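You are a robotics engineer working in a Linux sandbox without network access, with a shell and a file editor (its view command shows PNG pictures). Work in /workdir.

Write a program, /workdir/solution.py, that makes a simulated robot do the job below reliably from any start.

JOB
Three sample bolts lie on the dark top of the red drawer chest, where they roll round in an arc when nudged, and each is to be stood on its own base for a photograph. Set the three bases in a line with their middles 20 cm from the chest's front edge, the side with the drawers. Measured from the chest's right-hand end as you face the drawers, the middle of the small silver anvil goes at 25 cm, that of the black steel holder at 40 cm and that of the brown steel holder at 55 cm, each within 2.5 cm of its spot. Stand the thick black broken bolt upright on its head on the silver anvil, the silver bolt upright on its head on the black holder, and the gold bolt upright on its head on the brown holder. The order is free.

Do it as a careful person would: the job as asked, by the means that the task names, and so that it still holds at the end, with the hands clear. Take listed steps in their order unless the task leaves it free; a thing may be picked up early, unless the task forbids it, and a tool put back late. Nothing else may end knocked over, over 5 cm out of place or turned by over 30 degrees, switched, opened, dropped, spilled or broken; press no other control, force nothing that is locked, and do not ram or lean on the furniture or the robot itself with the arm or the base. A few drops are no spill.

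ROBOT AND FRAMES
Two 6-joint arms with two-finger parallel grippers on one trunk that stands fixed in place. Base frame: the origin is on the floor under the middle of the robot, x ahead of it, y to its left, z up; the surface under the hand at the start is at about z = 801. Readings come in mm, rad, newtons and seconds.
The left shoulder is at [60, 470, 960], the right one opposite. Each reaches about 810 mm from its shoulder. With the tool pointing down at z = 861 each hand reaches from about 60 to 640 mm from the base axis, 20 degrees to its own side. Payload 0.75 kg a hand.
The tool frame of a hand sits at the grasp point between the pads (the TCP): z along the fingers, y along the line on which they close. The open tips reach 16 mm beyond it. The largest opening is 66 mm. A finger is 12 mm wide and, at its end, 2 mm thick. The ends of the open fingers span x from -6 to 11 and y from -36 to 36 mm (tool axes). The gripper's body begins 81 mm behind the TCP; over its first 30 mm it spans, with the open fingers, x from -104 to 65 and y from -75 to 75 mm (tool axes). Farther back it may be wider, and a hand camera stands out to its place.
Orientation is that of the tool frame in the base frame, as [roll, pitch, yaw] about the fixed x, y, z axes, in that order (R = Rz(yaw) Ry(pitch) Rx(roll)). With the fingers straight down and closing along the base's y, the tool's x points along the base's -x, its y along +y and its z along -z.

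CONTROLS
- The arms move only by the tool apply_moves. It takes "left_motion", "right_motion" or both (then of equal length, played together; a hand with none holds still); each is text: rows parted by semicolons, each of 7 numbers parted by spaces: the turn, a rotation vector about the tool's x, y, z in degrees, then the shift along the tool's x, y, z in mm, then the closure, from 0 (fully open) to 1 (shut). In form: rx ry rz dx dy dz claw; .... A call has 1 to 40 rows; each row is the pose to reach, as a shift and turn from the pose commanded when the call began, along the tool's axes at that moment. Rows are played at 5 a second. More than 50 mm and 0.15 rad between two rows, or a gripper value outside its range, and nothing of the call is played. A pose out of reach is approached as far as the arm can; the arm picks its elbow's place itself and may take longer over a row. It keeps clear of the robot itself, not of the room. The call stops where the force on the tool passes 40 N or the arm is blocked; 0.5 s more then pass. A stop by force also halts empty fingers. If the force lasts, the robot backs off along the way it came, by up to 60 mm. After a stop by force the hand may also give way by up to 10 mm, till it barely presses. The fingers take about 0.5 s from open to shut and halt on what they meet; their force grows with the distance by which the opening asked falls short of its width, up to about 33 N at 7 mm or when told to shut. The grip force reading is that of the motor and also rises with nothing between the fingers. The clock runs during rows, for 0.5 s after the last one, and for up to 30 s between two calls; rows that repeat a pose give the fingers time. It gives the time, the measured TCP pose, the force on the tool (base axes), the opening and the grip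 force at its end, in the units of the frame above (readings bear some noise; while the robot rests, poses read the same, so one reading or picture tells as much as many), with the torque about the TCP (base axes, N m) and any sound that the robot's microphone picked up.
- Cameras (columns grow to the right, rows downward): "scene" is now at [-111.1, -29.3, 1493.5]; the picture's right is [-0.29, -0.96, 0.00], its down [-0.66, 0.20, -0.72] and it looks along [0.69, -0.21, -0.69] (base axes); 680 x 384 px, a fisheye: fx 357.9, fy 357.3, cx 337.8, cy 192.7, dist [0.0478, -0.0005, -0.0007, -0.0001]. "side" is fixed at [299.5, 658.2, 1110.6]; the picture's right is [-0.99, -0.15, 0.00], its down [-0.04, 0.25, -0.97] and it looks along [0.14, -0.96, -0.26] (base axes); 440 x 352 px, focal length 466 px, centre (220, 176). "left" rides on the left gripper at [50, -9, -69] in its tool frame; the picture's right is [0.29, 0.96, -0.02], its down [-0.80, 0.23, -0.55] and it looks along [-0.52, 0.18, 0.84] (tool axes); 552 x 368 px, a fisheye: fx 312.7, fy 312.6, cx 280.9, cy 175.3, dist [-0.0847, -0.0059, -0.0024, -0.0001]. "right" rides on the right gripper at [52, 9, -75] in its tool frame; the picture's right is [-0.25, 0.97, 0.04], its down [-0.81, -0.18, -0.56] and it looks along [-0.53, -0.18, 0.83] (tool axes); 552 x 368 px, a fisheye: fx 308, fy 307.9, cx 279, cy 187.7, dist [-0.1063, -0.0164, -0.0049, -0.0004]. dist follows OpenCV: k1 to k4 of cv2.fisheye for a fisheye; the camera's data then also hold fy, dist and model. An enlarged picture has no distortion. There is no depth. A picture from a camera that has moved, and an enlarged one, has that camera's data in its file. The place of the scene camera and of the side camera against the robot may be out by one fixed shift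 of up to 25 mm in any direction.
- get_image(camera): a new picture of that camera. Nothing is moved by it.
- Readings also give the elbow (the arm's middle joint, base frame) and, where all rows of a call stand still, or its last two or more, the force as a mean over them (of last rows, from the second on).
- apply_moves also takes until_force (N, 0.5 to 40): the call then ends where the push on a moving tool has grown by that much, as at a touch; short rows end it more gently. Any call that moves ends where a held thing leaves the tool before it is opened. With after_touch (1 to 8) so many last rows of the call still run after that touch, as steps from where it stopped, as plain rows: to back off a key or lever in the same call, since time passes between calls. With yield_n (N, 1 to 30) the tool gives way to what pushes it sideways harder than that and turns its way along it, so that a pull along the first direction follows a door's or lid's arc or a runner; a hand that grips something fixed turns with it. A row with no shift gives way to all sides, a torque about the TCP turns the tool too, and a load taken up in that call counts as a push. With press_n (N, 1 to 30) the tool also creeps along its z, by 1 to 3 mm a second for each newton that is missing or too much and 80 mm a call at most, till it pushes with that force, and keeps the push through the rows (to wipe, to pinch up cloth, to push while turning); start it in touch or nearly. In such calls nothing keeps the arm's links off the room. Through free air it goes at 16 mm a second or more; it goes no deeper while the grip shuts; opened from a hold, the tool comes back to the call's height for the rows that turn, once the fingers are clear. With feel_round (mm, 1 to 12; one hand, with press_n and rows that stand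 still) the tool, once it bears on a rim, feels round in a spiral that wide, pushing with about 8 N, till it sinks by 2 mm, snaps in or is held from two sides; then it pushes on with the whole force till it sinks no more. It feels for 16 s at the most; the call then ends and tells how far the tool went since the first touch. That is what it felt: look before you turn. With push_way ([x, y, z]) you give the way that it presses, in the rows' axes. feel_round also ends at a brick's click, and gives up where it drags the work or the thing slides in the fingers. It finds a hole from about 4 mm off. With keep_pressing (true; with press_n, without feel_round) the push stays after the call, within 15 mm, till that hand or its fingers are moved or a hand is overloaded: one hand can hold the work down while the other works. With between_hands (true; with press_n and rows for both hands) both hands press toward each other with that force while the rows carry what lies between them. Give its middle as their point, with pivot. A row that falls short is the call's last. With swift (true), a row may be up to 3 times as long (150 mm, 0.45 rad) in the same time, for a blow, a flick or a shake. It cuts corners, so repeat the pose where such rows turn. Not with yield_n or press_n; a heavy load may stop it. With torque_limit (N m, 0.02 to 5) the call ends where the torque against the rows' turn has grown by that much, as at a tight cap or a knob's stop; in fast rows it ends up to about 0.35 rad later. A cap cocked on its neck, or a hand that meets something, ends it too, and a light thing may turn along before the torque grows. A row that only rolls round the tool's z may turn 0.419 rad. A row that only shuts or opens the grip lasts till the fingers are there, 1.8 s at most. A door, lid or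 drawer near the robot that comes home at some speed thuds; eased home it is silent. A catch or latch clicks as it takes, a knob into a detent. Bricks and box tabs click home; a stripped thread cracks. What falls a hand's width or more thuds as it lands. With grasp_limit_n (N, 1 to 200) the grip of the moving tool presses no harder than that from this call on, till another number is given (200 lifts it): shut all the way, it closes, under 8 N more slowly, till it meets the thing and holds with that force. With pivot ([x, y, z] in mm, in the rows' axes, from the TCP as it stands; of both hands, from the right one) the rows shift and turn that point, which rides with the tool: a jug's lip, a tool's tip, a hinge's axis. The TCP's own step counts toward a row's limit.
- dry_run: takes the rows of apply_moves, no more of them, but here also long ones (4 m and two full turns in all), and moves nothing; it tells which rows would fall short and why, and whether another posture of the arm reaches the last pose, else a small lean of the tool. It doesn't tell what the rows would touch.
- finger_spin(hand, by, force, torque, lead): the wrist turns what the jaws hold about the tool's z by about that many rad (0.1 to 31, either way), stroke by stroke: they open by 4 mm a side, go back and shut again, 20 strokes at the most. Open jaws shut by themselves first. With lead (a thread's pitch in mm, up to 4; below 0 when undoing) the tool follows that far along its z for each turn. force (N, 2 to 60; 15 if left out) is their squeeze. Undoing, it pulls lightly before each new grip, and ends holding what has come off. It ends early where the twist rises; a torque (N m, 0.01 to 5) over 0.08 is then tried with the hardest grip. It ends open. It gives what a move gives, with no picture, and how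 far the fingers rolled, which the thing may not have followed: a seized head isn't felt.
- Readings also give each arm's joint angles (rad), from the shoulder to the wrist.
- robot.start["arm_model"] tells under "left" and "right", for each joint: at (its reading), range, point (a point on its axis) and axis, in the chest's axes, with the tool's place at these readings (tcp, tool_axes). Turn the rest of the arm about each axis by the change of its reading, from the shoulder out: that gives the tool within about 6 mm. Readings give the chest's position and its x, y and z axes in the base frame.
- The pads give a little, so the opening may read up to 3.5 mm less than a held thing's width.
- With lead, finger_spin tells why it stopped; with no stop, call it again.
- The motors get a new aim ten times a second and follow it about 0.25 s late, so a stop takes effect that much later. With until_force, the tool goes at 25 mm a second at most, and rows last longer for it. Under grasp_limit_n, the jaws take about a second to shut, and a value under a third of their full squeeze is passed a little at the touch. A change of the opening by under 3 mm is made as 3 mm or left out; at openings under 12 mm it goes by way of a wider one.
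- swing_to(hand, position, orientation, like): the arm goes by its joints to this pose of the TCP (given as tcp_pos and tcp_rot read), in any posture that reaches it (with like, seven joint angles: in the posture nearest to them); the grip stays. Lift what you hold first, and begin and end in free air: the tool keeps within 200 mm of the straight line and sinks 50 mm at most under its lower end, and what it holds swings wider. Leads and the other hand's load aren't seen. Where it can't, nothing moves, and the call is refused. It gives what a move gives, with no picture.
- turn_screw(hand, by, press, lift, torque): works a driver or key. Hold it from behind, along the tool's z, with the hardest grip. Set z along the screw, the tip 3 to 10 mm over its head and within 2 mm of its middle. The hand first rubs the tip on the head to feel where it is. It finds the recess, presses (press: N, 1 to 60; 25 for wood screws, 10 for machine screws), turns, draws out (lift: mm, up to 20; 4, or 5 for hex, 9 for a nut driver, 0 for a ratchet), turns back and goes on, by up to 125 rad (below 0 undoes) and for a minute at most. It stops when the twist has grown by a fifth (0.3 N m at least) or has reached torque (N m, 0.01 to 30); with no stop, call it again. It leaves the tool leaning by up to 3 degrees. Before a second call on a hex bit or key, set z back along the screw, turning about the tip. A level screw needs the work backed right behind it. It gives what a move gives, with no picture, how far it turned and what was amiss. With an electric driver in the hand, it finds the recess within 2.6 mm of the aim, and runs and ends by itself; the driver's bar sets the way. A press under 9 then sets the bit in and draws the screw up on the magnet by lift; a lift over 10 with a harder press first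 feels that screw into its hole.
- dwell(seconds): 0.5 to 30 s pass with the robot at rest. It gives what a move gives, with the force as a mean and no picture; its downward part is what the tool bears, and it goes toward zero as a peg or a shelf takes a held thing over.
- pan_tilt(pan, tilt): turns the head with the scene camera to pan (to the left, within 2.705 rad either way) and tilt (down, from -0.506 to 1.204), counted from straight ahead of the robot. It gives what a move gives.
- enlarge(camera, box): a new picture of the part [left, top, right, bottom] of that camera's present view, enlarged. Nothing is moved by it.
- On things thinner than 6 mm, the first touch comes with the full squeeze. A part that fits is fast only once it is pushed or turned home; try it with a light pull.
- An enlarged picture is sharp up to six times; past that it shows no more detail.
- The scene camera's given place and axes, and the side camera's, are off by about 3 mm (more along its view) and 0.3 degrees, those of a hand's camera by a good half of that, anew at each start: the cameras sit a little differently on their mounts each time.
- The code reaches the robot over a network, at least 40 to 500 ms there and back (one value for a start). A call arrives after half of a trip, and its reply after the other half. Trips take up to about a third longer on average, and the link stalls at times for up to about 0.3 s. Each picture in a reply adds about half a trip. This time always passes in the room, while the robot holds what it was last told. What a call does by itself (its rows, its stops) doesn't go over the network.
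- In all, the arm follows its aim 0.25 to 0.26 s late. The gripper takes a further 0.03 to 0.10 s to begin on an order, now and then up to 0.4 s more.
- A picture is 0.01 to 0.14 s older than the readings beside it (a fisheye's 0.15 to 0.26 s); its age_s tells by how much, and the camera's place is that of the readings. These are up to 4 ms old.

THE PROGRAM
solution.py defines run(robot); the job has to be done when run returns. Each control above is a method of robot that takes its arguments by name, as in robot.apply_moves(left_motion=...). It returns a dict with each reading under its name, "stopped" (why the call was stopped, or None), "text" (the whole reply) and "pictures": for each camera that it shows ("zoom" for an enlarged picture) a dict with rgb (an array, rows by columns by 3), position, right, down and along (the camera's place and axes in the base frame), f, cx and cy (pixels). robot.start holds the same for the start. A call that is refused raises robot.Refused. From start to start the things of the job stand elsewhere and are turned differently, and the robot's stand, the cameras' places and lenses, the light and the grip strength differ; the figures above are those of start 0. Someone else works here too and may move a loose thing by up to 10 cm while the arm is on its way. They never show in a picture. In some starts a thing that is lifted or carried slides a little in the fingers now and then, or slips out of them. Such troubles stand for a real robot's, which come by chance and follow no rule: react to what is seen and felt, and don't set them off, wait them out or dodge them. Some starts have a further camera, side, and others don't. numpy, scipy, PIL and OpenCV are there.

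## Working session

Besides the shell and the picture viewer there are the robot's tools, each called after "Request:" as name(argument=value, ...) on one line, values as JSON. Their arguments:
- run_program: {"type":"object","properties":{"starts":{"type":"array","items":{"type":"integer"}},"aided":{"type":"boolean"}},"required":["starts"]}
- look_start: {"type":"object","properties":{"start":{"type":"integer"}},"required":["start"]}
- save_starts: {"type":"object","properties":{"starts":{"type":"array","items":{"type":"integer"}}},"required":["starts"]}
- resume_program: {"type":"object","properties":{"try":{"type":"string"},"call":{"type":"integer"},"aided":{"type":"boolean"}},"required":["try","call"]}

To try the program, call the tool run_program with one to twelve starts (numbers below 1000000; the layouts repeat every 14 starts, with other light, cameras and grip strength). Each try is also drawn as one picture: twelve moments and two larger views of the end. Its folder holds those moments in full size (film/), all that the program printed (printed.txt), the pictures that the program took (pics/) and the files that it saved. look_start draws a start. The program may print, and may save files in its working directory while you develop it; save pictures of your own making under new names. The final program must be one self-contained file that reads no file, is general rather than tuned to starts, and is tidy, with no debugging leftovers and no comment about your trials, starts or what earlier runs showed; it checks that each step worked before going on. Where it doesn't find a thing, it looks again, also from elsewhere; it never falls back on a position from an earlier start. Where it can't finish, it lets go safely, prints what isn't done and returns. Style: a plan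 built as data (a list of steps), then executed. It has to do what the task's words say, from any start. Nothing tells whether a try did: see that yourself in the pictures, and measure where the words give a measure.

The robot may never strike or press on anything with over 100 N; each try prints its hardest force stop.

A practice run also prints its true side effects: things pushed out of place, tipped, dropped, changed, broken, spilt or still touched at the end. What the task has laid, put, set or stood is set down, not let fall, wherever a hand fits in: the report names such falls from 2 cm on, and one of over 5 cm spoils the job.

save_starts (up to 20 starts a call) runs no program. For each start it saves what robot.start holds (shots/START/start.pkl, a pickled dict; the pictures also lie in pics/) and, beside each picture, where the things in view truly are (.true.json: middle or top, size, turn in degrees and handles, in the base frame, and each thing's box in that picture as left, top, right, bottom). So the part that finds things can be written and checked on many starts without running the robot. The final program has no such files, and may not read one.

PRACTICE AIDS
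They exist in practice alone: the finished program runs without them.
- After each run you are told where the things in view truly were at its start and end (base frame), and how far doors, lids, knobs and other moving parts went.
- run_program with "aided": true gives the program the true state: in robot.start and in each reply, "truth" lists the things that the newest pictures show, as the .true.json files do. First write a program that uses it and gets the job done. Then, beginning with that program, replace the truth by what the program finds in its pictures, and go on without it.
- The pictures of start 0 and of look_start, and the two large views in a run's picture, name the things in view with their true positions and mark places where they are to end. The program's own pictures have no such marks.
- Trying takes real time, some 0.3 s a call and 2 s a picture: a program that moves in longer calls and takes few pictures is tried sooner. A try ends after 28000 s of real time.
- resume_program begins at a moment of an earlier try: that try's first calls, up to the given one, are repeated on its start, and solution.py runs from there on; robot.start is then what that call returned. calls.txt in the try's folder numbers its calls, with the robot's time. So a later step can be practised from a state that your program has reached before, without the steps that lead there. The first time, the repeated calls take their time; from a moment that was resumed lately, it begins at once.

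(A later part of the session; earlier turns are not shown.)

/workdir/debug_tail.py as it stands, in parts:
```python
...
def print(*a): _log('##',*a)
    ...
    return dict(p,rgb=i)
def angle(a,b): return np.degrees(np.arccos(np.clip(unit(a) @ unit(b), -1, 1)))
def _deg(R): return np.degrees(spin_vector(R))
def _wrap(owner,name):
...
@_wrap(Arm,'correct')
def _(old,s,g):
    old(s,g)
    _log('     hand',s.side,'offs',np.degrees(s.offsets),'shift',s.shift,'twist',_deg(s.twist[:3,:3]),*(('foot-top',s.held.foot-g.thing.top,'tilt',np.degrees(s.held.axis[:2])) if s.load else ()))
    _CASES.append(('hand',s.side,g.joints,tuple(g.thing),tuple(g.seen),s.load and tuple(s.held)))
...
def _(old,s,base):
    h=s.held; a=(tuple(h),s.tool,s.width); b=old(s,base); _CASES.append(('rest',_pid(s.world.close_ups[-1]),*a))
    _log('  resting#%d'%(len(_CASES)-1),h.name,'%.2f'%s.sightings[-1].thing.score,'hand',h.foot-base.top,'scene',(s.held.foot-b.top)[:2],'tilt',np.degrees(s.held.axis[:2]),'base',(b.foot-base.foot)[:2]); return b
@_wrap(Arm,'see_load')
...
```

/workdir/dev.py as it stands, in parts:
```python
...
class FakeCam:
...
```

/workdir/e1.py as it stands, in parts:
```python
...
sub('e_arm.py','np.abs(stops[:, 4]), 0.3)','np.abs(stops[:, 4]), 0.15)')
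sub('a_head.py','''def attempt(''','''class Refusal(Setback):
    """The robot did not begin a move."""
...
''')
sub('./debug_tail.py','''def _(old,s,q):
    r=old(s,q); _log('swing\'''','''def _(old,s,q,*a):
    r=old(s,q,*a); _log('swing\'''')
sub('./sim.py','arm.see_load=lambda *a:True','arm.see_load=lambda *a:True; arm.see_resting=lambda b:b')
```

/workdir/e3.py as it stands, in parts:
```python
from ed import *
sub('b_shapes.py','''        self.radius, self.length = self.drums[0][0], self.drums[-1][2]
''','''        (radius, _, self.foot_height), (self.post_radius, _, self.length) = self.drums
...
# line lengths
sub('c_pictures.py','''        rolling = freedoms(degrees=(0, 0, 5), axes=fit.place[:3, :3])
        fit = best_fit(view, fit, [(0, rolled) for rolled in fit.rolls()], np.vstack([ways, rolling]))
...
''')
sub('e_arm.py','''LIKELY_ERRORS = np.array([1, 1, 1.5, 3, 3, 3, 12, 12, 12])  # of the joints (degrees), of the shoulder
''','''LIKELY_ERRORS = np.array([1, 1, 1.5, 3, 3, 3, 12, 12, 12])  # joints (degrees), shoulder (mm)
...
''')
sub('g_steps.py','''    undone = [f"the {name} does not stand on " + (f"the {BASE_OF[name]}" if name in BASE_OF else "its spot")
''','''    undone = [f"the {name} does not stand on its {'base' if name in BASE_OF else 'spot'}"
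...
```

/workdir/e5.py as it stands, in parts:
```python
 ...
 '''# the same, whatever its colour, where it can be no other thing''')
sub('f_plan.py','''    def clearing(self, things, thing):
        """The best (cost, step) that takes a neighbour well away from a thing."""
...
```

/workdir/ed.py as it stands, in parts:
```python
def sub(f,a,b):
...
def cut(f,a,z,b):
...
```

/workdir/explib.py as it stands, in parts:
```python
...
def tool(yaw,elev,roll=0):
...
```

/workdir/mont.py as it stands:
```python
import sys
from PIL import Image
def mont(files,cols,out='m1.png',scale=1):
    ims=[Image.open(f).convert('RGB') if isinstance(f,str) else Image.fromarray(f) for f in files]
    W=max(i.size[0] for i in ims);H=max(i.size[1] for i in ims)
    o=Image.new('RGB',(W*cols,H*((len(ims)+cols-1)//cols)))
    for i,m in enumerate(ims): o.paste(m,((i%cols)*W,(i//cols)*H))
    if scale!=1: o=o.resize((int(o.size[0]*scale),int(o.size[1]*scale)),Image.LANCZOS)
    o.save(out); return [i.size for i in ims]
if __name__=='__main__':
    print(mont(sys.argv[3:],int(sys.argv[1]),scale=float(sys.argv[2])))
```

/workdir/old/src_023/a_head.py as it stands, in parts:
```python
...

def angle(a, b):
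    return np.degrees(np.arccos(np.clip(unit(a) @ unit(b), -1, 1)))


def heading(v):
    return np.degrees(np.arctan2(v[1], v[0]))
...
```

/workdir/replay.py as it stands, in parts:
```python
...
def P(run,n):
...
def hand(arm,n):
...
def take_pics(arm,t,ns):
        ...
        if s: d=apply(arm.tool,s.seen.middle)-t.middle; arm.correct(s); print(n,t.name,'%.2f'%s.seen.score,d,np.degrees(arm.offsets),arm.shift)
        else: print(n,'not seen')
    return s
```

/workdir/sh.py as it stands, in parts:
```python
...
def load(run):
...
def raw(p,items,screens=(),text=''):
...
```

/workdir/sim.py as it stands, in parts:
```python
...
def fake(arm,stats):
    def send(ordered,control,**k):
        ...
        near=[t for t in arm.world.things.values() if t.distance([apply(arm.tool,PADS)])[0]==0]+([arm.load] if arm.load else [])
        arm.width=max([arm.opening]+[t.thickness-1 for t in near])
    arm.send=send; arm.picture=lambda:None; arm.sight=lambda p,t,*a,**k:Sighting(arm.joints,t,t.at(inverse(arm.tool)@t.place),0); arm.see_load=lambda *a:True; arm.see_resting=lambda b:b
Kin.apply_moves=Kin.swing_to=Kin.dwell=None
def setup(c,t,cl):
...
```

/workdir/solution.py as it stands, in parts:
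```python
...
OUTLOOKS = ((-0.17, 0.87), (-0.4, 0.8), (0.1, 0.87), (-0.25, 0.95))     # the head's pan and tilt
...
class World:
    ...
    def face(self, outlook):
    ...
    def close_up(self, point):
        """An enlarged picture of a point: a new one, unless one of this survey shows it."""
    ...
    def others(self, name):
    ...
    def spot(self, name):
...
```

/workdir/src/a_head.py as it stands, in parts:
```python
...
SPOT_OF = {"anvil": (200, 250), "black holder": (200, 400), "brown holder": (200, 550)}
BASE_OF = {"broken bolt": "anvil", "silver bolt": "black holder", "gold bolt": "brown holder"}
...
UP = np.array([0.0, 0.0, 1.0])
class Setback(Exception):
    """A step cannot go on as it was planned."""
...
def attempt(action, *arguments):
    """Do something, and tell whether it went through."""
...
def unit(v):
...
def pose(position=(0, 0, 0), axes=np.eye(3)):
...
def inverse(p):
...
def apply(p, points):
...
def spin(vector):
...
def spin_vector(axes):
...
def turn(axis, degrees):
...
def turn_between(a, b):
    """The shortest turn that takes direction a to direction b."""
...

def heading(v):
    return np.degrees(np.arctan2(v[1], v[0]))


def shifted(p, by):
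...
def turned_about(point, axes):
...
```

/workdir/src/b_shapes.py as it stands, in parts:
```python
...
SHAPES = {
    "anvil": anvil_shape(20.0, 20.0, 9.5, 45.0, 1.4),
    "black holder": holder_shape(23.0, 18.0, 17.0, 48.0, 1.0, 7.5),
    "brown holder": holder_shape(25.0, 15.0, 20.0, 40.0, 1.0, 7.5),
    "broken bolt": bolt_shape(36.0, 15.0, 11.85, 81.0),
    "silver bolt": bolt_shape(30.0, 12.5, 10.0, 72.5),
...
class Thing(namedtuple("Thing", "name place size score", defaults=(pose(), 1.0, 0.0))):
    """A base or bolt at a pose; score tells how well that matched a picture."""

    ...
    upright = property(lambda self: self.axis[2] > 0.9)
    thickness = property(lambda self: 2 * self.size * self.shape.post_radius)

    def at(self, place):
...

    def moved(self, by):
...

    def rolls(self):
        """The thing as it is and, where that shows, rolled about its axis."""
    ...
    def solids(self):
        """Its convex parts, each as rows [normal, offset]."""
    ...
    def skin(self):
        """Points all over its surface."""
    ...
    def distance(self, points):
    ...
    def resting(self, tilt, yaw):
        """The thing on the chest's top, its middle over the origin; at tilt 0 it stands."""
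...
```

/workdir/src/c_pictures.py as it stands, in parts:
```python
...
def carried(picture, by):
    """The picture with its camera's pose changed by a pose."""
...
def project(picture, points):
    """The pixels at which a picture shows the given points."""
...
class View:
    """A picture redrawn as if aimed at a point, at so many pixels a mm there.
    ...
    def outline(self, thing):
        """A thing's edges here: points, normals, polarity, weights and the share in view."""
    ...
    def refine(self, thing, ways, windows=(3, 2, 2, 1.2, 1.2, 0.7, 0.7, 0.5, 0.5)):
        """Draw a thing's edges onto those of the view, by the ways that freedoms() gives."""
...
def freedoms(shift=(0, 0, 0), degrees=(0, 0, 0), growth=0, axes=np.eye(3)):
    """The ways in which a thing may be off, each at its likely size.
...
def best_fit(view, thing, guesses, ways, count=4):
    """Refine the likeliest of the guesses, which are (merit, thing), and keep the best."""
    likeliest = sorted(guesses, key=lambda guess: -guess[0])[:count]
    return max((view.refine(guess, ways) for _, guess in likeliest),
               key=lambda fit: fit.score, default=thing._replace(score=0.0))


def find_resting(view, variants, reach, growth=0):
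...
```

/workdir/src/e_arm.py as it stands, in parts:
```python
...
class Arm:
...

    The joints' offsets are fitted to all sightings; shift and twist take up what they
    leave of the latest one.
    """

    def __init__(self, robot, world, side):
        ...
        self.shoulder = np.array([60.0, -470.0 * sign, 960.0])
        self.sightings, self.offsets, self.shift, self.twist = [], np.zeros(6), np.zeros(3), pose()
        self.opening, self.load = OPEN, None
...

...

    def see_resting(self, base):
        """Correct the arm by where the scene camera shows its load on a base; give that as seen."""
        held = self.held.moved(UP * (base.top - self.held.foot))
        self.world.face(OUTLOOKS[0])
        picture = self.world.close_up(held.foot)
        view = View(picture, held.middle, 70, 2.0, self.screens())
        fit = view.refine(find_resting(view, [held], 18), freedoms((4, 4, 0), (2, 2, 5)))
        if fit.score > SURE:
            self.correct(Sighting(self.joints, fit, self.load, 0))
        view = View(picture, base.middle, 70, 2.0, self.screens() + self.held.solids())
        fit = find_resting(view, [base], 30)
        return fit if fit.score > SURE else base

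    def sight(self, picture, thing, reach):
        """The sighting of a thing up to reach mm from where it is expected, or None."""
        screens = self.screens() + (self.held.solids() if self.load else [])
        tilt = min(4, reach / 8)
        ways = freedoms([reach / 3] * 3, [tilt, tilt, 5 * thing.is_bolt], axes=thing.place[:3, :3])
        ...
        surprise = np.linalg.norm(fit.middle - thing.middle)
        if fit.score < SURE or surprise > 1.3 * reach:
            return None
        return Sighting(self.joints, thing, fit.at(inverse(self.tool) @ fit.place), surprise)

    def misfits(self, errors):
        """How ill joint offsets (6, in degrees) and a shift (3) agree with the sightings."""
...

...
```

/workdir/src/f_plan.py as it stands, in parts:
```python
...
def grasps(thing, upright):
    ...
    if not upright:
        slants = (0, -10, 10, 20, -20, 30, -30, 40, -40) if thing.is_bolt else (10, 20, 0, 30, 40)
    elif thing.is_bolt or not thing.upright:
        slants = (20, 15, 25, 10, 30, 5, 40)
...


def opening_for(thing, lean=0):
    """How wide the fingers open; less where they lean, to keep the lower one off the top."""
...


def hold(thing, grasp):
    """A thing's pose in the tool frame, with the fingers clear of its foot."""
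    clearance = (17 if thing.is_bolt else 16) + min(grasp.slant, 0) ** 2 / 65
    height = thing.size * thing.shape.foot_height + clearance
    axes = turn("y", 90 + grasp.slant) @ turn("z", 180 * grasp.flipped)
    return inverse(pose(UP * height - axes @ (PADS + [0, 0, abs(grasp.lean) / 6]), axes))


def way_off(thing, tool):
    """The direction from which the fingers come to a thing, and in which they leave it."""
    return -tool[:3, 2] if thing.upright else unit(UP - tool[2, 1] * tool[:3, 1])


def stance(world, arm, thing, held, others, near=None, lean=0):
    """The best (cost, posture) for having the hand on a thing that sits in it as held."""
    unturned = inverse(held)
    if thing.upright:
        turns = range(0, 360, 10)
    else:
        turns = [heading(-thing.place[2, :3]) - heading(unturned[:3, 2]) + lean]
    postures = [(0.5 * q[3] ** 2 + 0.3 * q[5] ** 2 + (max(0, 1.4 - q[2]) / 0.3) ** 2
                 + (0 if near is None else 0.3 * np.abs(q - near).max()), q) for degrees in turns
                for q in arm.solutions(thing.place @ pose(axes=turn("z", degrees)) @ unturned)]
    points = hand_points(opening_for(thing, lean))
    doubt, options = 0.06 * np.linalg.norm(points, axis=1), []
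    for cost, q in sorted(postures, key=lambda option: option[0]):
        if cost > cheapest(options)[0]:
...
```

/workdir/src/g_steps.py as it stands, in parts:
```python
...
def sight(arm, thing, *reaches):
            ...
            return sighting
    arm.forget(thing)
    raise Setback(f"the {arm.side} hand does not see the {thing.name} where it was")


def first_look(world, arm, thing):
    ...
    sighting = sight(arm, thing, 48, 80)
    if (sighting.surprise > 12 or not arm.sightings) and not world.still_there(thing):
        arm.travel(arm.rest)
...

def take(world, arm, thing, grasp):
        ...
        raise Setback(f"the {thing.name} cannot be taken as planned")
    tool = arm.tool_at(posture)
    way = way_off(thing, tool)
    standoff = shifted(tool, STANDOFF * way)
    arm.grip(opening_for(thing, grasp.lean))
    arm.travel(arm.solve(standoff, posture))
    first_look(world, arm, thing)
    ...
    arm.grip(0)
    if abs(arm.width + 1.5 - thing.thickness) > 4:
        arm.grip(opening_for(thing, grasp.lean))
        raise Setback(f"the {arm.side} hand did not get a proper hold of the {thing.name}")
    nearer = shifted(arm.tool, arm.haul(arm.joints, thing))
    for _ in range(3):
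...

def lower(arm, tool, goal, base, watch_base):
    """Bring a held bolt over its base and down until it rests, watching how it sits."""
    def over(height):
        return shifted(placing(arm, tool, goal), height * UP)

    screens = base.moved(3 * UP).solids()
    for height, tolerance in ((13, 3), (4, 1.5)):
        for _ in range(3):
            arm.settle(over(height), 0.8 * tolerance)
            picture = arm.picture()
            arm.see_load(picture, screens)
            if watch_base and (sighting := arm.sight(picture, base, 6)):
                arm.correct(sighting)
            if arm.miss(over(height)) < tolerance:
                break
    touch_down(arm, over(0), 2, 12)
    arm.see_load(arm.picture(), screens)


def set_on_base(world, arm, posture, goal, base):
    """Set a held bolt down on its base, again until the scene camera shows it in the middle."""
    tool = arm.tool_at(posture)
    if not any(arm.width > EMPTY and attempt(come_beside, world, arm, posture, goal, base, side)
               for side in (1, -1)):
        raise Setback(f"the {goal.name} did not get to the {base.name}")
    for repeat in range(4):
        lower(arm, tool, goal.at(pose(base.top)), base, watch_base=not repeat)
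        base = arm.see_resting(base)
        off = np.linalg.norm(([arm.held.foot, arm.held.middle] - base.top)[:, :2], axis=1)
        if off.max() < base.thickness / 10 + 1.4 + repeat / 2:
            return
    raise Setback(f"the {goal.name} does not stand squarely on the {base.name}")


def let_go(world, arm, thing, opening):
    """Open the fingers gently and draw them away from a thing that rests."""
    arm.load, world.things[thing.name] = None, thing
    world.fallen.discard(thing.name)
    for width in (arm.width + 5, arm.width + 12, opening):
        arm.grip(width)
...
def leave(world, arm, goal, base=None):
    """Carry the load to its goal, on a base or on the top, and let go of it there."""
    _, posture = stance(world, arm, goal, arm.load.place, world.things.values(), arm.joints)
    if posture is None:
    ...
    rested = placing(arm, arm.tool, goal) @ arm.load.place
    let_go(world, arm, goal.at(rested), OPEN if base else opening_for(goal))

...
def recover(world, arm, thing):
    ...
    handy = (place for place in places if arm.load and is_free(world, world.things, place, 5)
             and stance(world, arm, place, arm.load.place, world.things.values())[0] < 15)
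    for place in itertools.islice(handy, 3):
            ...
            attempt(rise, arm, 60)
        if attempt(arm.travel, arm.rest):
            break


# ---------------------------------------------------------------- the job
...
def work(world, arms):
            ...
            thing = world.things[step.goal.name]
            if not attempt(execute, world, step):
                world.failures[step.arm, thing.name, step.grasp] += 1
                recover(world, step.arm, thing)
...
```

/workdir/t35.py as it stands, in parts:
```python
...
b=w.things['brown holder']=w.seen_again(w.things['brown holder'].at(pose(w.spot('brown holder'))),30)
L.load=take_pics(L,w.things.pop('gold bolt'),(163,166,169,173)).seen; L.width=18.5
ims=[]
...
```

View /workdir/m1.png

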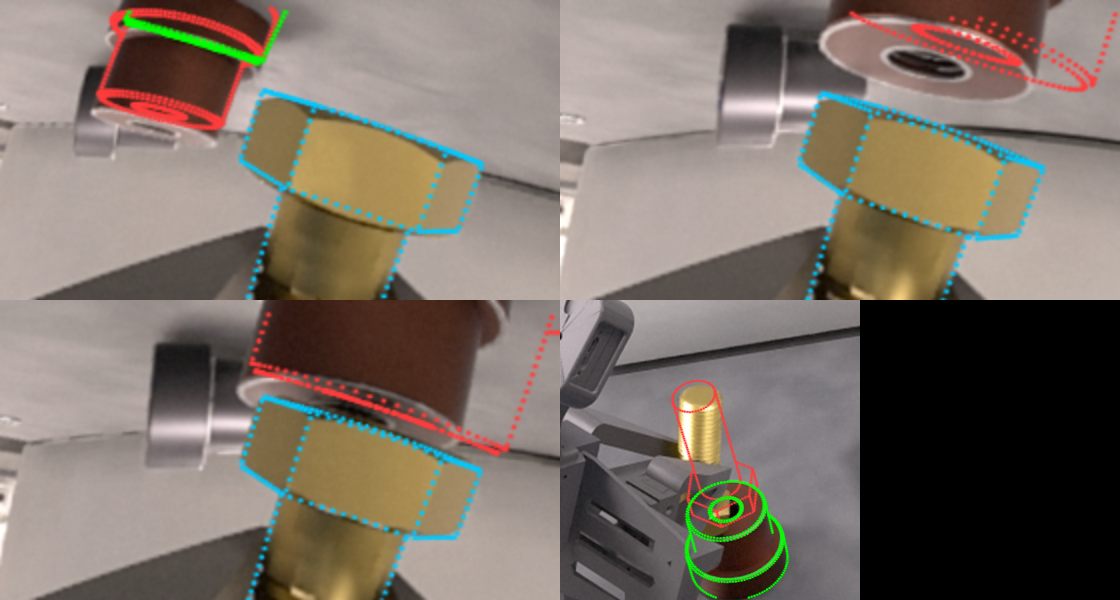

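```bash
cd /workdir && cat > t36.py <<'EOF'
exec(open('t35.py').read().replace('print(','(lambda *a:0)('))
import replay
w.close_ups=[carried(P(r.run,n),w.camera_shift) for n in (214,215,216,217,219,220)]
w.first_seen.pop('gold bolt'); w.close_up=lambda pt:min(w.close_ups,key=lambda p:np.abs(project(p,pt)-340).max())
ov=[p for p in (P(r.run,n) for n in (214,215,216,217,219,220,221)) if p['f']<800][0]
w.close_ups=[p for p in w.close_ups if p['f']>800]
w.search(carried(ov,w.camera_shift),w.close_up); g=w.things['gold bolt']; print('gold',g.score,apply(inverse(w.chest),g.foot),g.axis)
L.load=None; L.width=48; ims=[]
for n,reach in ((232,48),(237,20),(242,20),(245,12),(268,48),(273,20)):
    p=hand(L,n); s=L.sight(p,g,reach); items=[(g,(255,60,60))]
    if s: f=s.seen.at(L.tool@s.seen.place); items.append((f,(0,255,0))); L.correct(s); print(n,'%.2f'%f.score,f.middle-g.middle,np.degrees(spin_vector(f.place[:3,:3]@g.place[:3,:3].T)),np.degrees(L.offsets))
    else: print(n,'not seen')
    ims.append(raw(p,items,text=str(n)))
mont(ims,3)
EOF
python t36.py | tail -8
```

```text
173 gold bolt 0.71 [-0.35  0.37  0.41] [ 0.4   0.25  0.18 -0.28 -0.53 -4.26] [ 6.35 15.82 -2.83]
gold 0.6524188035148106 [162.38 601.29   0.  ] [0. 0. 1.]
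232 0.40 [ 32.55 -39.48  14.46] [-4.04  6.05 -4.58] [ 0.21 -0.01 -1.93 -1.33 -0.27 -5.1 ]
237 0.40 [-12.08  10.44 -11.95] [-1.86  3.07 -2.28] [ 0.45 -0.02 -0.86 -1.98 -1.59 -3.99]
242 0.43 [-1.13  2.18 -9.19] [-1.93  2.93 -5.94] [ 0.54  0.34 -1.14 -1.17 -1.4  -4.13]
245 0.45 [-3.7   1.32  0.7 ] [ 1.17  0.25 -7.33] [ 0.59  0.35 -0.83 -1.49 -1.96 -3.94]
268 0.41 [ 29.8  -27.59  21.03] [  4.87  -1.77 -19.58] [ 0.55  0.42 -0.36 -2.31 -3.18 -2.95]
273 not seen
```

View /workdir/m1.png

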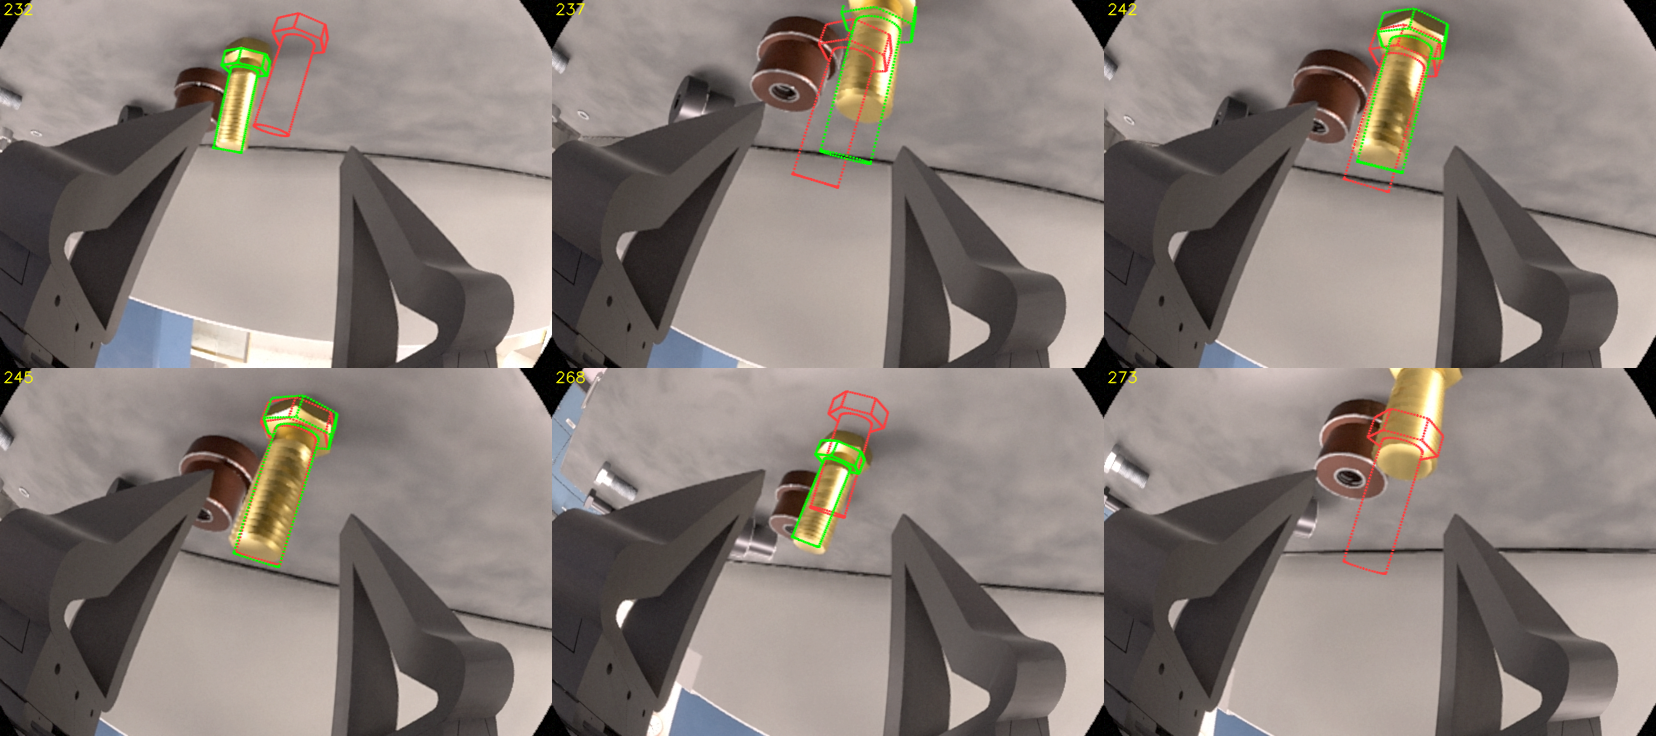

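```bash
cd /workdir && cat > t37.py <<'EOF'
from sh import *
import os,collections,re
r=FakeCam(0); S=collections.defaultdict(list); near=collections.defaultdict(list); keep=[]
for run in sorted(os.listdir('runs')):
    if run[:3] not in('010','011','013','014','015','020','023'): continue
    C,pic=load(run); arms={h:Arm(r,None,h) for h in('left','right')}
    for i,c in enumerate(C):
        if c[0]=='near' and len(c[2])<=3:
            t=Thing(*c[2][0]); f=Thing(*c[6])
            if c[3]==6 and run[:3]>='013': near[t.name].append(f.score)
            if c[3]>=30 and f.score>SURE: keep.append((run,i,pic(c[1]),c))
        if c[0]=='hand':
            a=arms[c[1]]; t=Thing(*c[3]); seen=Thing(*c[4])
            same=[s for s in a.sightings if np.allclose(s.thing.place,t.place)]
            if not same:
                f=seen.at(a.tool_at(c[2])@seen.place)
                e=optimize.least_squares(a.misfits,np.zeros(9),loss="soft_l1",f_scale=2).x
                g=seen.at(shifted(a.as_read(c[2]+np.radians(e[:6])),e[6:])@seen.place)
                kind='first' if not a.sightings else 'rest' if c[5] and t.is_bolt else 'base' if c[5] else 'take'
                S[kind].append([np.linalg.norm(x.middle-t.middle) for x in(f,g)]+[np.degrees(np.linalg.norm(x.axis-t.axis)) for x in(f,g)]+[seen.score])
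            a.correct(Sighting(c[2],same[0].thing if same else t,seen,0))
for k,v in S.items(): v=np.array(v); print(k,len(v),'mean',v.mean(0),'p95',np.percentile(v,95,axis=0),'max',v.max(0),'minscore %.2f'%v[:,4].min())
for k,v in near.items(): print(k,len(v),np.mean(np.array(v)>SURE),np.percentile(v,[0,10,50]))
pickle.dump(keep,open('firsts.pkl','wb')); print(len(keep))
EOF
timeout 570 python t37.py; grep -h "resting#" runs/01[345]*/log.txt runs/02[03]*/log.txt | tr -s ' ' | cut -d' ' -f3-30 | cut -c1-110 | awk '{print $1,$3}' | sort | tr '\n' ';'
```

```text
first 45 mean [17.78 17.78  2.76  2.76  0.67] p95 [28.21 28.21  4.58  4.58  0.76] max [34.64 34.64  7.43  7.43  0.8 ] minscore 0.42
take 139 mean [7.26 6.37 1.54 1.49 0.61] p95 [18.05 16.44  5.39  5.55  0.73] max [49.9  49.43  8.18  7.58  0.78] minscore 0.43
base 72 mean [7.37 4.9  1.31 1.18 0.66] p95 [18.36 10.22  2.8   2.3   0.79] max [21.59 20.75  3.83  3.87  0.82] minscore 0.49
rest 35 mean [1.95 2.64 0.77 0.74 0.71] p95 [3.7  5.04 2.63 2.22 0.78] max [3.82 7.02 2.94 3.37 0.79] minscore 0.56
brown holder 38 0.9736842105263158 [0.3  0.53 0.74]
black holder 39 0.9743589743589743 [0.07 0.63 0.76]
anvil 32 0.84375 [0.   0.31 0.65]
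256
broken 0.59;broken 0.63;broken 0.64;broken 0.64;broken 0.65;broken 0.67;broken 0.68;broken 0.69;broken 0.70;broken 0.70;broken 0.71;gold 0.50;gold 0.54;gold 0.55;gold 0.56;gold 0.59;gold 0.59;gold 0.59;gold 0.60;gold 0.62;gold 0.63;gold 0.65;gold 0.69;silver 0.54;silver 0.62;silver 0.63;silver 0.64;silver 0.65;silver 0.66;silver 0.67;silver 0.67;silver 0.67;silver 0.69;silver 0.69;silver 0.72;
```

```bash
cd /workdir && cat > t38a.py <<'EOF'
src=open('t35.py').read().replace('print(','(lambda *a:0)(').split('ims=[]')[0]
exec(src)
p=hand(L,185); L.see_load(p)
K=pickle.load(open('firsts.pkl','rb')); K=[k for k in K if k[0]!='203']
scr=L.screens()+L.held.solids(); ways=freedoms([10]*3,[4,4,0])
best=[]
for d in itertools.product((-6,0,6),repeat=3):
    f=find_near(p,[b.moved(np.array(d))],6,freedoms([3]*3,[1.5,1.5,0]),scr); best.append(f)
f=max(best,key=lambda f:f.score); print(f.score,f.middle-b.middle,np.degrees(f.axis[:2]))
K.append(('203',185,p,('near',None,[tuple(b)],30,ways,scr,tuple(f))))
pickle.dump(K,open('firsts.pkl','wb'))
import collections; S=collections.defaultdict(list)
for run,i,p,c in K:
    if c[3] in(30,50):
        f=Thing(*c[6]); S[f.name].append(View(p,f.middle,50,2.0,c[5]).outline(f)[4])
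for k,v in S.items(): print(k,np.sort(v))
EOF
python t38a.py | tail -8
cat > t38.py <<'EOF'
from sh import *
import dev,collections
K=pickle.load(open('firsts.pkl','rb'))
def trial(sel,n,crop):
    R=collections.Counter(); bad=[]
    for j,(run,i,p,c) in enumerate(K):
        true=Thing(*c[6])
        if c[3] not in sel or true.score<0.48: continue
        for k in range(n*(6 if run=='203' else 1)):
            g=np.random.default_rng(j*100+k); cut=int(g.uniform(0,crop))*(run!='203')
            q=dict(p,rgb=p['rgb'][cut:],cy=p['cy']-cut)
            t=true.at(shifted(turned_about(true.middle,spin(np.radians(g.normal(0,1.5,3))))@true.place,g.normal(0,1,3)*[1,1,.6]*c[3]/4))
            f=dev.find_near(q,t.rolls(),c[3],c[4],c[5]); e=np.linalg.norm(f.middle-true.middle); a=np.degrees(np.linalg.norm(f.axis-t.axis))
            res='none' if f.score<SURE or np.linalg.norm(f.middle-t.middle)>1.3*c[3] else 'ok' if e<5 else 'near' if e<10 else 'WRONG'
            R[res]+=1
            if res in('WRONG','none'): bad.append('%s %s#%d %s %.2f e%.0f a%.0f cut%d'%(res,run[-6:],i,t.name[:5],f.score,e,a,cut))
    print(dict(R)); print('; '.join(bad[:24]),flush=True)
if __name__=='__main__':
    t0=time.time(); trial((30,50),4,30); print(time.time()-t0)
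EOF
timeout 500 python t38.py
```

```text
163 gold bolt 0.65 [ -0.32 -11.62  -4.46] [ 0.29  0.17 -0.22  0.07  0.39 -4.93] [ 6.98 16.2  -4.6 ]
166 gold bolt 0.70 [-0.03  0.49  0.75] [ 0.32  0.21 -0.01 -0.09 -0.03 -4.63] [ 6.71 16.46 -3.89]
169 gold bolt 0.71 [ 0.03  0.63 -0.08] [ 0.39  0.24  0.1  -0.23 -0.26 -4.48] [ 6.41 15.88 -2.99]
173 gold bolt 0.71 [-0.35  0.37  0.41] [ 0.4   0.25  0.18 -0.28 -0.53 -4.26] [ 6.35 15.82 -2.83]
0.6617558568592525 [0.04 0.77 5.68] [-0.59 -0.43]
brown holder [0.43 0.65 0.86 0.86 0.88 0.88 0.92 0.94 1.   1.   1.   1.   1.   1.   1.   1.   1.   1.   1.   1.   1.   1.   1.   1.   1.  ]
black holder [0.38 0.4  0.47 0.55 0.73 0.75 0.82 0.82 1.   1.   1.   1.   1.   1.   1.   1.   1.   1.   1.   1.   1.   1.   1.   1.   1.  ]
anvil [0.64 0.64 0.67 0.84 0.88 0.88 0.88 0.95 0.97 1.   1.   1.   1.   1.   1.   1.   1.   1.   1.   1.   1.   1.   1.  ]
{'ok': 311, 'WRONG': 1}
WRONG tart22#405 black 0.47 e16 a2 cut25
74.29794144630432
```

```bash
cd /workdir && cp -r src old/src_024 && cp solution.py old/solution_024.py && cat > e7.py <<'EOF'
from ed import *
sub('a_head.py','''def heading(v):''','''def angle(a, b):
    return np.degrees(np.arccos(np.clip(a @ b, -1, 1)))


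def heading(v):''')
sub('./debug_tail.py','def angle(a,b): return np.degrees(np.arccos(np.clip(unit(a) @ unit(b), -1, 1)))\n','')
sub('c_pictures.py','''    """Refine the likeliest of the guesses, which are (merit, thing), and keep the best."""
    likeliest = sorted(guesses, key=lambda guess: -guess[0])[:count]
    return max((view.refine(guess, ways) for _, guess in likeliest),
               key=lambda fit: fit.score, default=thing._replace(score=0.0))
''','''    """Refine the likeliest guesses, each (merit, thing); keep the best that turned but little."""
    fits = [(0, thing._replace(score=0.0))]
    for _, guess in sorted(guesses, key=lambda pair: -pair[0])[:count]:
        fit = view.refine(guess, ways)
        fits.append((fit.score - (angle(fit.axis, guess.axis) / 30) ** 2, fit))
    return max(fits, key=lambda pair: pair[0])[1]
''')
# the arm's model
sub('e_arm.py','''    The joints' offsets are fitted to all sightings; shift and twist take up what they
    leave of the latest one.
''','''    The joints' offsets are fitted to the latest sighting and to those that a grip has proven;
    shift and twist take up what they leave of the latest one.
''')
sub('e_arm.py','self.sightings, self.offsets, self.shift, self.twist = []','self.proven, self.offsets, self.shift, self.twist = []')
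cut('e_arm.py','    def see_resting(self','    def sight(self','''    def see_resting(self, base):
        """Correct the arm by where the scene camera shows its load on a base.

        Gives whether the load was seen, and the base as it was seen.
        """
        held = self.held.moved(UP * (base.top - self.held.foot))
        self.world.face(OUTLOOKS[0])
        picture = self.world.close_up(held.foot)
        view = View(picture, held.middle, 70, 2.0, self.screens())
        load = view.refine(find_resting(view, [held], 18), freedoms((4, 4, 0), (2, 2, 5)))
        if load.score > SURE:
            self.correct(Sighting(self.joints, load, self.load, 0))
        view = View(picture, base.middle, 70, 2.0, self.screens() + self.held.solids())
        fit = find_resting(view, [base], 30)
        return load.score > SURE, fit if fit.score > SURE else base

''')
sub('e_arm.py','''        if fit.score < SURE or surprise > 1.3 * reach:
''','''        if fit.score < SURE or surprise > 1.3 * reach or angle(fit.axis, thing.axis) > 12:
''')
cut('e_arm.py','    def misfits(self',None,'''    def misfits(self, errors, sightings):
        """How ill joint offsets (6, in degrees) and a shift (3) agree with the sightings."""
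        rows = [errors / LIKELY_ERRORS]
        for joints, thing, seen, _ in sightings:
            tool = shifted(self.as_read(joints + np.radians(errors[:6])), errors[6:])
            seen = seen.at(tool @ seen.place)
            rows += [(seen.middle - thing.middle) / 3, np.degrees(seen.axis - thing.axis)]
        return np.concatenate(rows)

    def correct(self, latest=None):
        """Make the arm's model agree with the proven sightings, and wholly with the latest."""
        sightings = self.proven + ([latest] if latest else [])
        errors = optimize.least_squares(self.misfits, np.zeros(9), args=[sightings],
                                        loss="soft_l1", f_scale=2).x
        self.offsets, self.shift, self.twist = np.radians(errors[:6]), errors[6:], pose()
        if latest:
            joints, thing, seen, _ = latest
            tool = self.as_read(joints + self.offsets)
            self.twist = pose(axes=turn_between(seen.axis, thing.axis @ tool[:3, :3]))
            self.shift = thing.middle - apply(tool @ self.twist, seen.middle)
''')
sub('g_steps.py','''    arm.forget(thing)
''','')
sub('g_steps.py','not arm.sightings','not arm.proven')
sub('g_steps.py','''    tool = arm.tool_at(posture)
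    way = way_off(thing, tool)
''','''    tool, load = arm.tool_at(posture), hold(thing, grasp)
    way = way_off(thing, tool)
''')
sub('g_steps.py','''    arm.grip(opening_for(thing, grasp.lean))
    arm.travel''','''    arm.grip(opening_for(load, grasp.lean))
    arm.travel''')
sub('g_steps.py','''    if abs(arm.width + 1.5 - thing.thickness) > 4:
        arm.grip(opening_for(thing, grasp.lean))
        raise Setback(f"the {arm.side} hand did not get a proper hold of the {thing.name}")
''','''    if abs(arm.width + 1.5 - girth(load)) > 4:
        arm.grip(opening_for(load, grasp.lean))
        raise Setback(f"the {arm.side} hand did not get a proper hold of the {thing.name}")
    arm.proven.append(sighting)
''')
cut('g_steps.py','def lower(arm','def let_go(','''def lower(arm, tool, goal, base, watch_base):
    """Bring a held bolt down on its base until it rests; tell whether the base was seen."""
    def over(height):
        return shifted(placing(arm, tool, goal), height * UP)

    screens, saw_base = base.moved(3 * UP).solids(), False
    for height, tolerance in ((13, 3), (4, 1.5)):
        for _ in range(3):
            arm.settle(over(height), 0.8 * tolerance)
            picture = arm.picture()
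            arm.see_load(picture, screens)
            if watch_base and (sighting := arm.sight(picture, base, 6)):
                arm.correct(sighting)
                saw_base = True
            if arm.miss(over(height)) < tolerance:
                break
    touch_down(arm, over(0), 2, 12)
    arm.see_load(arm.picture(), screens)
    return saw_base


def set_on_base(world, arm, posture, goal, base):
    """Set a held bolt down on its base, again until a camera shows it in the middle."""
    tool = arm.tool_at(posture)
    if not any(arm.width > EMPTY and attempt(come_beside, world, arm, posture, goal, base, side)
               for side in (1, -1)):
        raise Setback(f"the {goal.name} did not get to the {base.name}")
    for repeat in range(4):
        saw_base = lower(arm, tool, goal.at(pose(base.top)), base, watch_base=not repeat)
        saw_bolt, base = arm.see_resting(base)
        if not (saw_bolt or saw_base):
            break
        off = np.linalg.norm(([arm.held.foot, arm.held.middle] - base.top)[:, :2], axis=1)
        if off.max() < base.shape.post_radius / 5 + 1.4 + repeat / 2:
            return
    raise Setback(f"the {goal.name} is not seen to stand squarely on the {base.name}")


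''')
sub('g_steps.py','stance(world, arm, goal, arm.load.place, world','stance(world, arm, goal, arm.load, world')
sub('g_steps.py','stance(world, arm, place, arm.load.place, world','stance(world, arm, place, arm.load, world')
sub('g_steps.py','opening_for(goal))','opening_for(arm.load))')
sub('g_steps.py','''            if not attempt(execute, world, step):
''','''            went_through = attempt(execute, world, step)
            step.arm.correct()
            if not went_through:
''')
sub('g_steps.py','''        attempt(arm.travel, arm.rest)


def work''','''        arm.correct()
        attempt(arm.travel, arm.rest)


def work''')
sub('b_shapes.py','''    thickness = property(lambda self: 2 * self.size * self.shape.post_radius)
''','')
# grasps
sub('f_plan.py','''        slants = (0, -10, 10, 20, -20, 30, -30, 40, -40) if thing.is_bolt else (10, 20, 0, 30, 40)
''','''        slants = (0, -10, 10, 20, -20, 30, -30, 40, -40) + (() if thing.is_bolt else (-50, -60))
''')
cut('f_plan.py','def opening_for(','def way_off(','''def hold(thing, grasp):
    """A thing as a load, in the tool frame.

    The fingers are on its post, clear of its foot; a base met from its foot is held by that.
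    """
    height = thing.size * thing.shape.foot_height
    if thing.is_bolt:
        height += 17 + min(grasp.slant, 0) ** 2 / 65
    else:
        height += 16 if grasp.slant >= 0 else -8
    axes = turn("y", 90 + grasp.slant) @ turn("z", 180 * grasp.flipped)
    return thing.at(inverse(pose(UP * height - axes @ (PADS + [0, 0, abs(grasp.lean) / 6]), axes)))


def girth(load):
    """How thick a load is between the pads."""
    by_foot = (PADS - load.foot) @ load.axis < load.size * load.shape.foot_height
    return 2 * load.size * (load.shape.foot_radius if by_foot else load.shape.post_radius)


def opening_for(load, lean=0):
    """How wide the fingers open; less where they lean, to keep the lower one off the top."""
    return min(girth(load) + 28 - 0.55 * abs(lean), OPEN)


''')
sub('f_plan.py','''def stance(world, arm, thing, held, others, near=None, lean=0):
    """The best (cost, posture) for having the hand on a thing that sits in it as held."""
    unturned = inverse(held)
''','''def stance(world, arm, thing, load, others, near=None, lean=0):
    """The best (cost, posture) for having the hand on a thing that sits in it as the load does."""
    unturned = inverse(load.place)
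''')
sub('f_plan.py','hand_points(opening_for(thing, lean))','hand_points(opening_for(load, lean))')
sub('./sim.py','t.thickness-1 for t in near','girth(t if t is arm.load else t.at(inverse(arm.tool)@t.place))-1 for t in near')
sub('./sim.py','arm.see_resting=lambda b:b','arm.see_resting=lambda b:(True,b)')
sub('./debug_tail.py','''def _(old,s,g):
    old(s,g)
''','''def _(old,s,g=None):
    old(s,g); s.latest=g
    if not g: return
''')
sub('./debug_tail.py','b=old(s,base); _CASES','ok,b=old(s,base); _CASES')
sub('./debug_tail.py',"'%.2f'%s.sightings[-1].thing.score","ok,'%.2f'%s.latest.thing.score")
sub('./debug_tail.py',"(b.foot-base.foot)[:2]); return b","(b.foot-base.foot)[:2]); return ok,b")
EOF
python e7.py; awk 'length>100{print FILENAME":"FNR": "length": "$0}' src/*.py; grep -n "sightings\|thickness\|forget\|calibrate" src/*.py | cut -c1-120; ./build.sh debug_tail.py
cat > t39.py <<'EOF'
# random tipped bases, wider scatter
from sim import *
import builtins
W=pickle.load(open('worlds.pkl','rb'))
def case(seed):
    if seed<0: return (203,'black holder',*setup(*pickle.load(open('w203a.pkl','rb'))))
    g=np.random.default_rng(seed); s=list(W)[seed%15]; w,arms,stats=setup(*W[s]); k=g.choice([0,0,1,4])
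    for n in ORDER[:k]:
        w.things[n]=w.things[n].at(pose(w.spot(n) if n in SPOT_OF else w.things[BASE_OF[n]].top))
    n=ORDER[k]; t=w.things[n]; goal=w.spot(n)
    while True:
        a=g.uniform(0,6.28); u=np.array([np.cos(a),np.sin(a),0])
        p=t.middle+(goal-t.middle)*g.uniform()+u*g.uniform(0,100)
        new=t.resting(t.shape.lying_tilt,g.uniform(0,360)).moved(p*[1,1,0])
        c=apply(inverse(w.chest),new.skin())
        if c[:,:2].min()>10 and is_free(w,w.things,new,0.5): break
    w.things[n]=new
    return s,n,w,arms,stats
if __name__=='__main__':
  for seed in eval(sys.argv[1]):
    s,n,w,arms,stats=case(seed); t=w.things[n]; gap=w.distance(t.skin(),w.others(n)).min(); t0=time.time(); plan=Planner(w,arms).plan(); dt=time.time()-t0; msg=''
    try:
        for st in plan: execute(w,st)
    except Setback as e: msg='SETBACK %s: %s'%(st.words,e)
    und=[x[:5] for x in SHAPES if not is_done(w,w.things,x)]
    builtins.print(seed,s,n[:5],apply(inverse(w.chest),t.middle)[:2].astype(int),'hd %.0f gap %.0f'%(heading(t.axis),gap),'%.0fs'%dt,' '.join(st.words[0]+':'+st.goal.name[:5]+'(%d,%d,%d)'%st.grasp for st in plan if st.words[0] in 'mt'),'UNDONE' if und else 'ok',msg,flush=True)
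EOF
export OMP_NUM_THREADS=1; (timeout 550 python t39.py 'range(-1,24)' > t16a.out &  timeout 550 python t39.py 'range(24,48)' > t16b.out; wait); cat t16a.out t16b.out
```

```text
src/e_arm.py:14:FINGER = ((16, -5, 11, 3), (-45, -26, 26, 27), (-70, -28, 28, 30))  # z, x from, x to, thickness
src/e_arm.py:22:    return np.array([[[(x, side * (width / 2 + y), z) for x in xs for y in (0, thickness)]
src/e_arm.py:23:                      for z, *xs, thickness in FINGER] for side in (-1, 1)])
src/e_arm.py:306:    def misfits(self, errors, sightings):
src/e_arm.py:307:        """How ill joint offsets (6, in degrees) and a shift (3) agree with the sightings."""
src/e_arm.py:309:        for joints, thing, seen, _ in sightings:
src/e_arm.py:316:        """Make the arm's model agree with the proven sightings, and wholly with the latest."""
src/e_arm.py:317:        sightings = self.proven + ([latest] if latest else [])
src/e_arm.py:318:        errors = optimize.least_squares(self.misfits, np.zeros(9), args=[sightings],
1669 solution.py
-1 203 black [247 454] hd 35 gap 79 5s m:black(-50,0,0) ok 
0 0 anvil [290 162] hd -67 gap 49 7s m:anvil(-20,28,0) ok 
1 1 black [254 481] hd 112 gap 72 12s m:black(-10,-28,0) ok 
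2 2 anvil [204 220] hd -144 gap 88 5s m:anvil(-10,0,1) ok 
3 3 anvil [208 273] hd 34 gap 85 4s m:anvil(-20,0,0) ok 
4 4 brown [194 550] hd -141 gap 101 13s  ok 
5 5 brown [267 593] hd 19 gap 63 13s m:brown(-30,-15,0) ok 
6 6 black [223 480] hd -5 gap 106 7s m:black(-30,0,0) ok 
7 7 anvil [224 189] hd 108 gap 61 4s m:anvil(-10,0,0) ok 
8 8 brown [326 610] hd -47 gap 4 26s m:brown(-30,28,0) ok 
9 9 black [207 492] hd -102 gap 120 5s  ok 
10 10 anvil [212 252] hd -175 gap 106 1s  ok 
11 11 black [234 447] hd 53 gap 95 6s m:black(-30,0,0) ok 
12 12 brown [310 643] hd 126 gap 17 6s  ok 
13 13 anvil [225 217] hd 28 gap 88 5s m:anvil(-30,0,0) ok 
14 17 black [128 499] hd -129 gap 147 26s m:black(0,0,1) m:brown(60,0,0) m:gold (-10,0,0) ok 
15 0 anvil [263 185] hd -154 gap 64 7s m:anvil(0,0,1) ok 
16 1 brown [248 689] hd -136 gap 50 15s m:brown(-10,15,0) ok 
17 2 brown [216 610] hd 77 gap 64 4s  ok 
18 3 anvil [233 117] hd -11 gap 28 4s m:anvil(-30,0,0) ok 
19 4 brown [279 606] hd 112 gap 47 10s  ok 
20 5 anvil [225  83] hd 147 gap 21 4s m:anvil(-10,0,0) ok 
21 6 black [213 417] hd -133 gap 110 4s  ok 
22 7 anvil [252 124] hd 165 gap 51 6s m:broke(0,0,0) ok 
23 8 black [167 493] hd -125 gap 135 5s  ok 
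24 9 black [181 448] hd -157 gap 137 3s  ok 
25 10 brown [235 598] hd 1 gap 80 10s m:brown(-30,0,0) ok 
26 11 anvil [215 245] hd -67 gap 106 4s m:anvil(0,0,0) ok 
27 12 black [173 511] hd -25 gap 149 9s m:black(-30,0,0) ok 
28 13 brown [224 576] hd 18 gap 99 15s m:brown(-50,0,0) ok 
29 17 anvil [196 163] hd 47 gap 29 3s m:anvil(-10,0,0) ok 
30 0 black [208 441] hd -78 gap 127 3s  ok 
31 1 brown [272 614] hd -116 gap 53 35s m:brown(-10,28,0) ok 
32 2 anvil [266 227] hd -61 gap 71 6s m:anvil(-50,0,0) ok 
33 3 anvil [182 221] hd -148 gap 91 6s m:anvil(0,0,0) ok 
34 4 black [274 418] hd 174 gap 54 10s m:gold (-10,0,0) ok 
35 5 black [107 427] hd 35 gap 103 8s m:black(-10,0,0) ok 
36 6 black [174 431] hd -114 gap 118 2s  ok 
37 7 black [229 458] hd 115 gap 98 6s  ok 
38 8 black [191 496] hd -24 gap 126 12s m:black(-40,0,0) ok 
39 9 anvil [166 187] hd -151 gap 60 5s m:anvil(-10,0,1) ok 
40 10 brown [197 548] hd -111 gap 99 9s  ok 
41 11 brown [285 589] hd -54 gap 44 16s m:brown(-50,0,0) ok 
42 12 black [133 440] hd 34 gap 119 7s m:black(-20,0,0) ok 
43 13 brown [226 605] hd 151 gap 72 9s  ok 
44 17 brown [216 726] hd 58 gap 21 17s m:brown(0,-15,0) m:gold (-10,0,0) ok 
45 0 anvil [142 213] hd -176 gap 81 1s  ok 
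46 1 brown [319 678] hd -24 gap 10 13s m:brown(-50,0,0) ok 
47 2 black [250 387] hd -12 gap 77 8s m:black(-30,0,0) ok 
```

Request:
resume_program(try="024_start203", call=87)

```text
start 203: the program ran to its end; ended at 790 s after 567 calls; force stops 0; side effects: none; picture: runs/026_start203/film.png
truly, at the start (base frame, mm): threaded bolt holder middle [578.0, 54.0, 831.0], turned 120.0 degrees; fixture chest top top [457.0, 424.0, 807.0], turned -88.0 degrees; m-twenty hex bolt middle [430.0, -197.0, 820.0], turned -88.0 degrees; small spare anvil middle [557.0, -426.0, 830.0], turned -149.0 degrees; broken bolt middle [464.0, -376.0, 822.0], turned -88.0 degrees; threaded bolt holder middle [549.0, 206.0, 827.0], turned -86.0 degrees; m-twenty hex bolt middle [432.0, 223.0, 820.0], turned -88.0 degrees; m-sixteen wedges drawer middle [406.0, 197.0, 688.0], slid to 0.0 (shut 0.0, open 240.0); m-twenty wedges drawer middle [426.0, -253.0, 688.0], slid to 0.0 (shut 0.0, open 240.0); m-sixteen washer middle [592.0, -325.0, 809.0], turned -120.0 degrees
truly, at the end (base frame, mm): threaded bolt holder middle [509.0, -76.0, 831.0], turned 110.0 degrees; fixture chest top top [457.0, 424.0, 807.0], turned -88.0 degrees; m-twenty hex bolt middle [510.0, -76.0, 890.0], turned -49.0 degrees; small spare anvil middle [517.0, -224.0, 830.0], turned -127.0 degrees; broken bolt middle [519.0, -223.0, 895.0], turned -58.0 degrees; threaded bolt holder middle [504.0, 74.0, 827.0], turned -96.0 degrees; m-twenty hex bolt middle [501.0, 75.0, 883.0], turned -128.0 degrees; impact record sheet middle [438.0, 624.0, 807.0], its own corners [[330.0, 478.0, 807.0], [539.0, 472.0, 807.0], [547.0, 769.0, 807.0], [338.0, 775.0, 808.0]], 100% lying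 open; m-twelve wedges drawer middle [387.0, 646.0, 688.0], slid to 0.0 (shut 0.0, open 240.0); m-sixteen washer middle [592.0, -325.0, 809.0], turned -120.0 degrees; m-twenty wedges drawer middle [426.0, -253.0, 688.0], slid to 0.0 (shut 0.0, open 240.0)
truly, parts that move: m-sixteen wedges drawer slides from 0 (shut) to 240 (open) mm: 0 at the start, 0 to 0 on the way, 0 at the end; m-twenty wedges drawer slides from 0 (shut) to 240 (open) mm: 0 at the start, 0 to 0 on the way, 0 at the end; m-twelve wedges drawer slides from 0 (shut) to 240 (open) mm: 0 at the start, 0 to 0 on the way, 0 at the end; m-sixteen holders drawer slides from 0 (shut) to 240 (open) mm: 0 at the start, 0 to 0 on the way, 0 at the end; m-twenty holders drawer slides from 0 (shut) to 240 (open) mm: 0 at the start, 0 to 0 on the way, 0 at the end; m-twenty washers drawer slides from 0 (shut) to 240 (open) mm: 31.2 at the start, 31.2 to 31.2 on the way, 31.2 at the end
calls 567 t 787 real 1133 move black holder to a handier place|right hand does not see black holder where it was|move black holder to a handier place|right hand does not see black holder where it was|move black holder to a handier place|right hand does not see black holder where it was|move black holder to a handier place|right hand cannot go straight on|move black holder to a handier place|right arm stopped: stopped in row 5 (right hand): hel|right arm stopped: stopped in row 1 (right hand): hel|right hand cannot go straight on|move black holder to a handier place|right arm stopped: stopped in row 5 (right hand): hel|move black holder to a handier place|right arm stopped: stopped in row 5 (right hand): hel|move black holder to a handier place|black holder is not where plan expects it|Done: each bolt stands on its base.
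```

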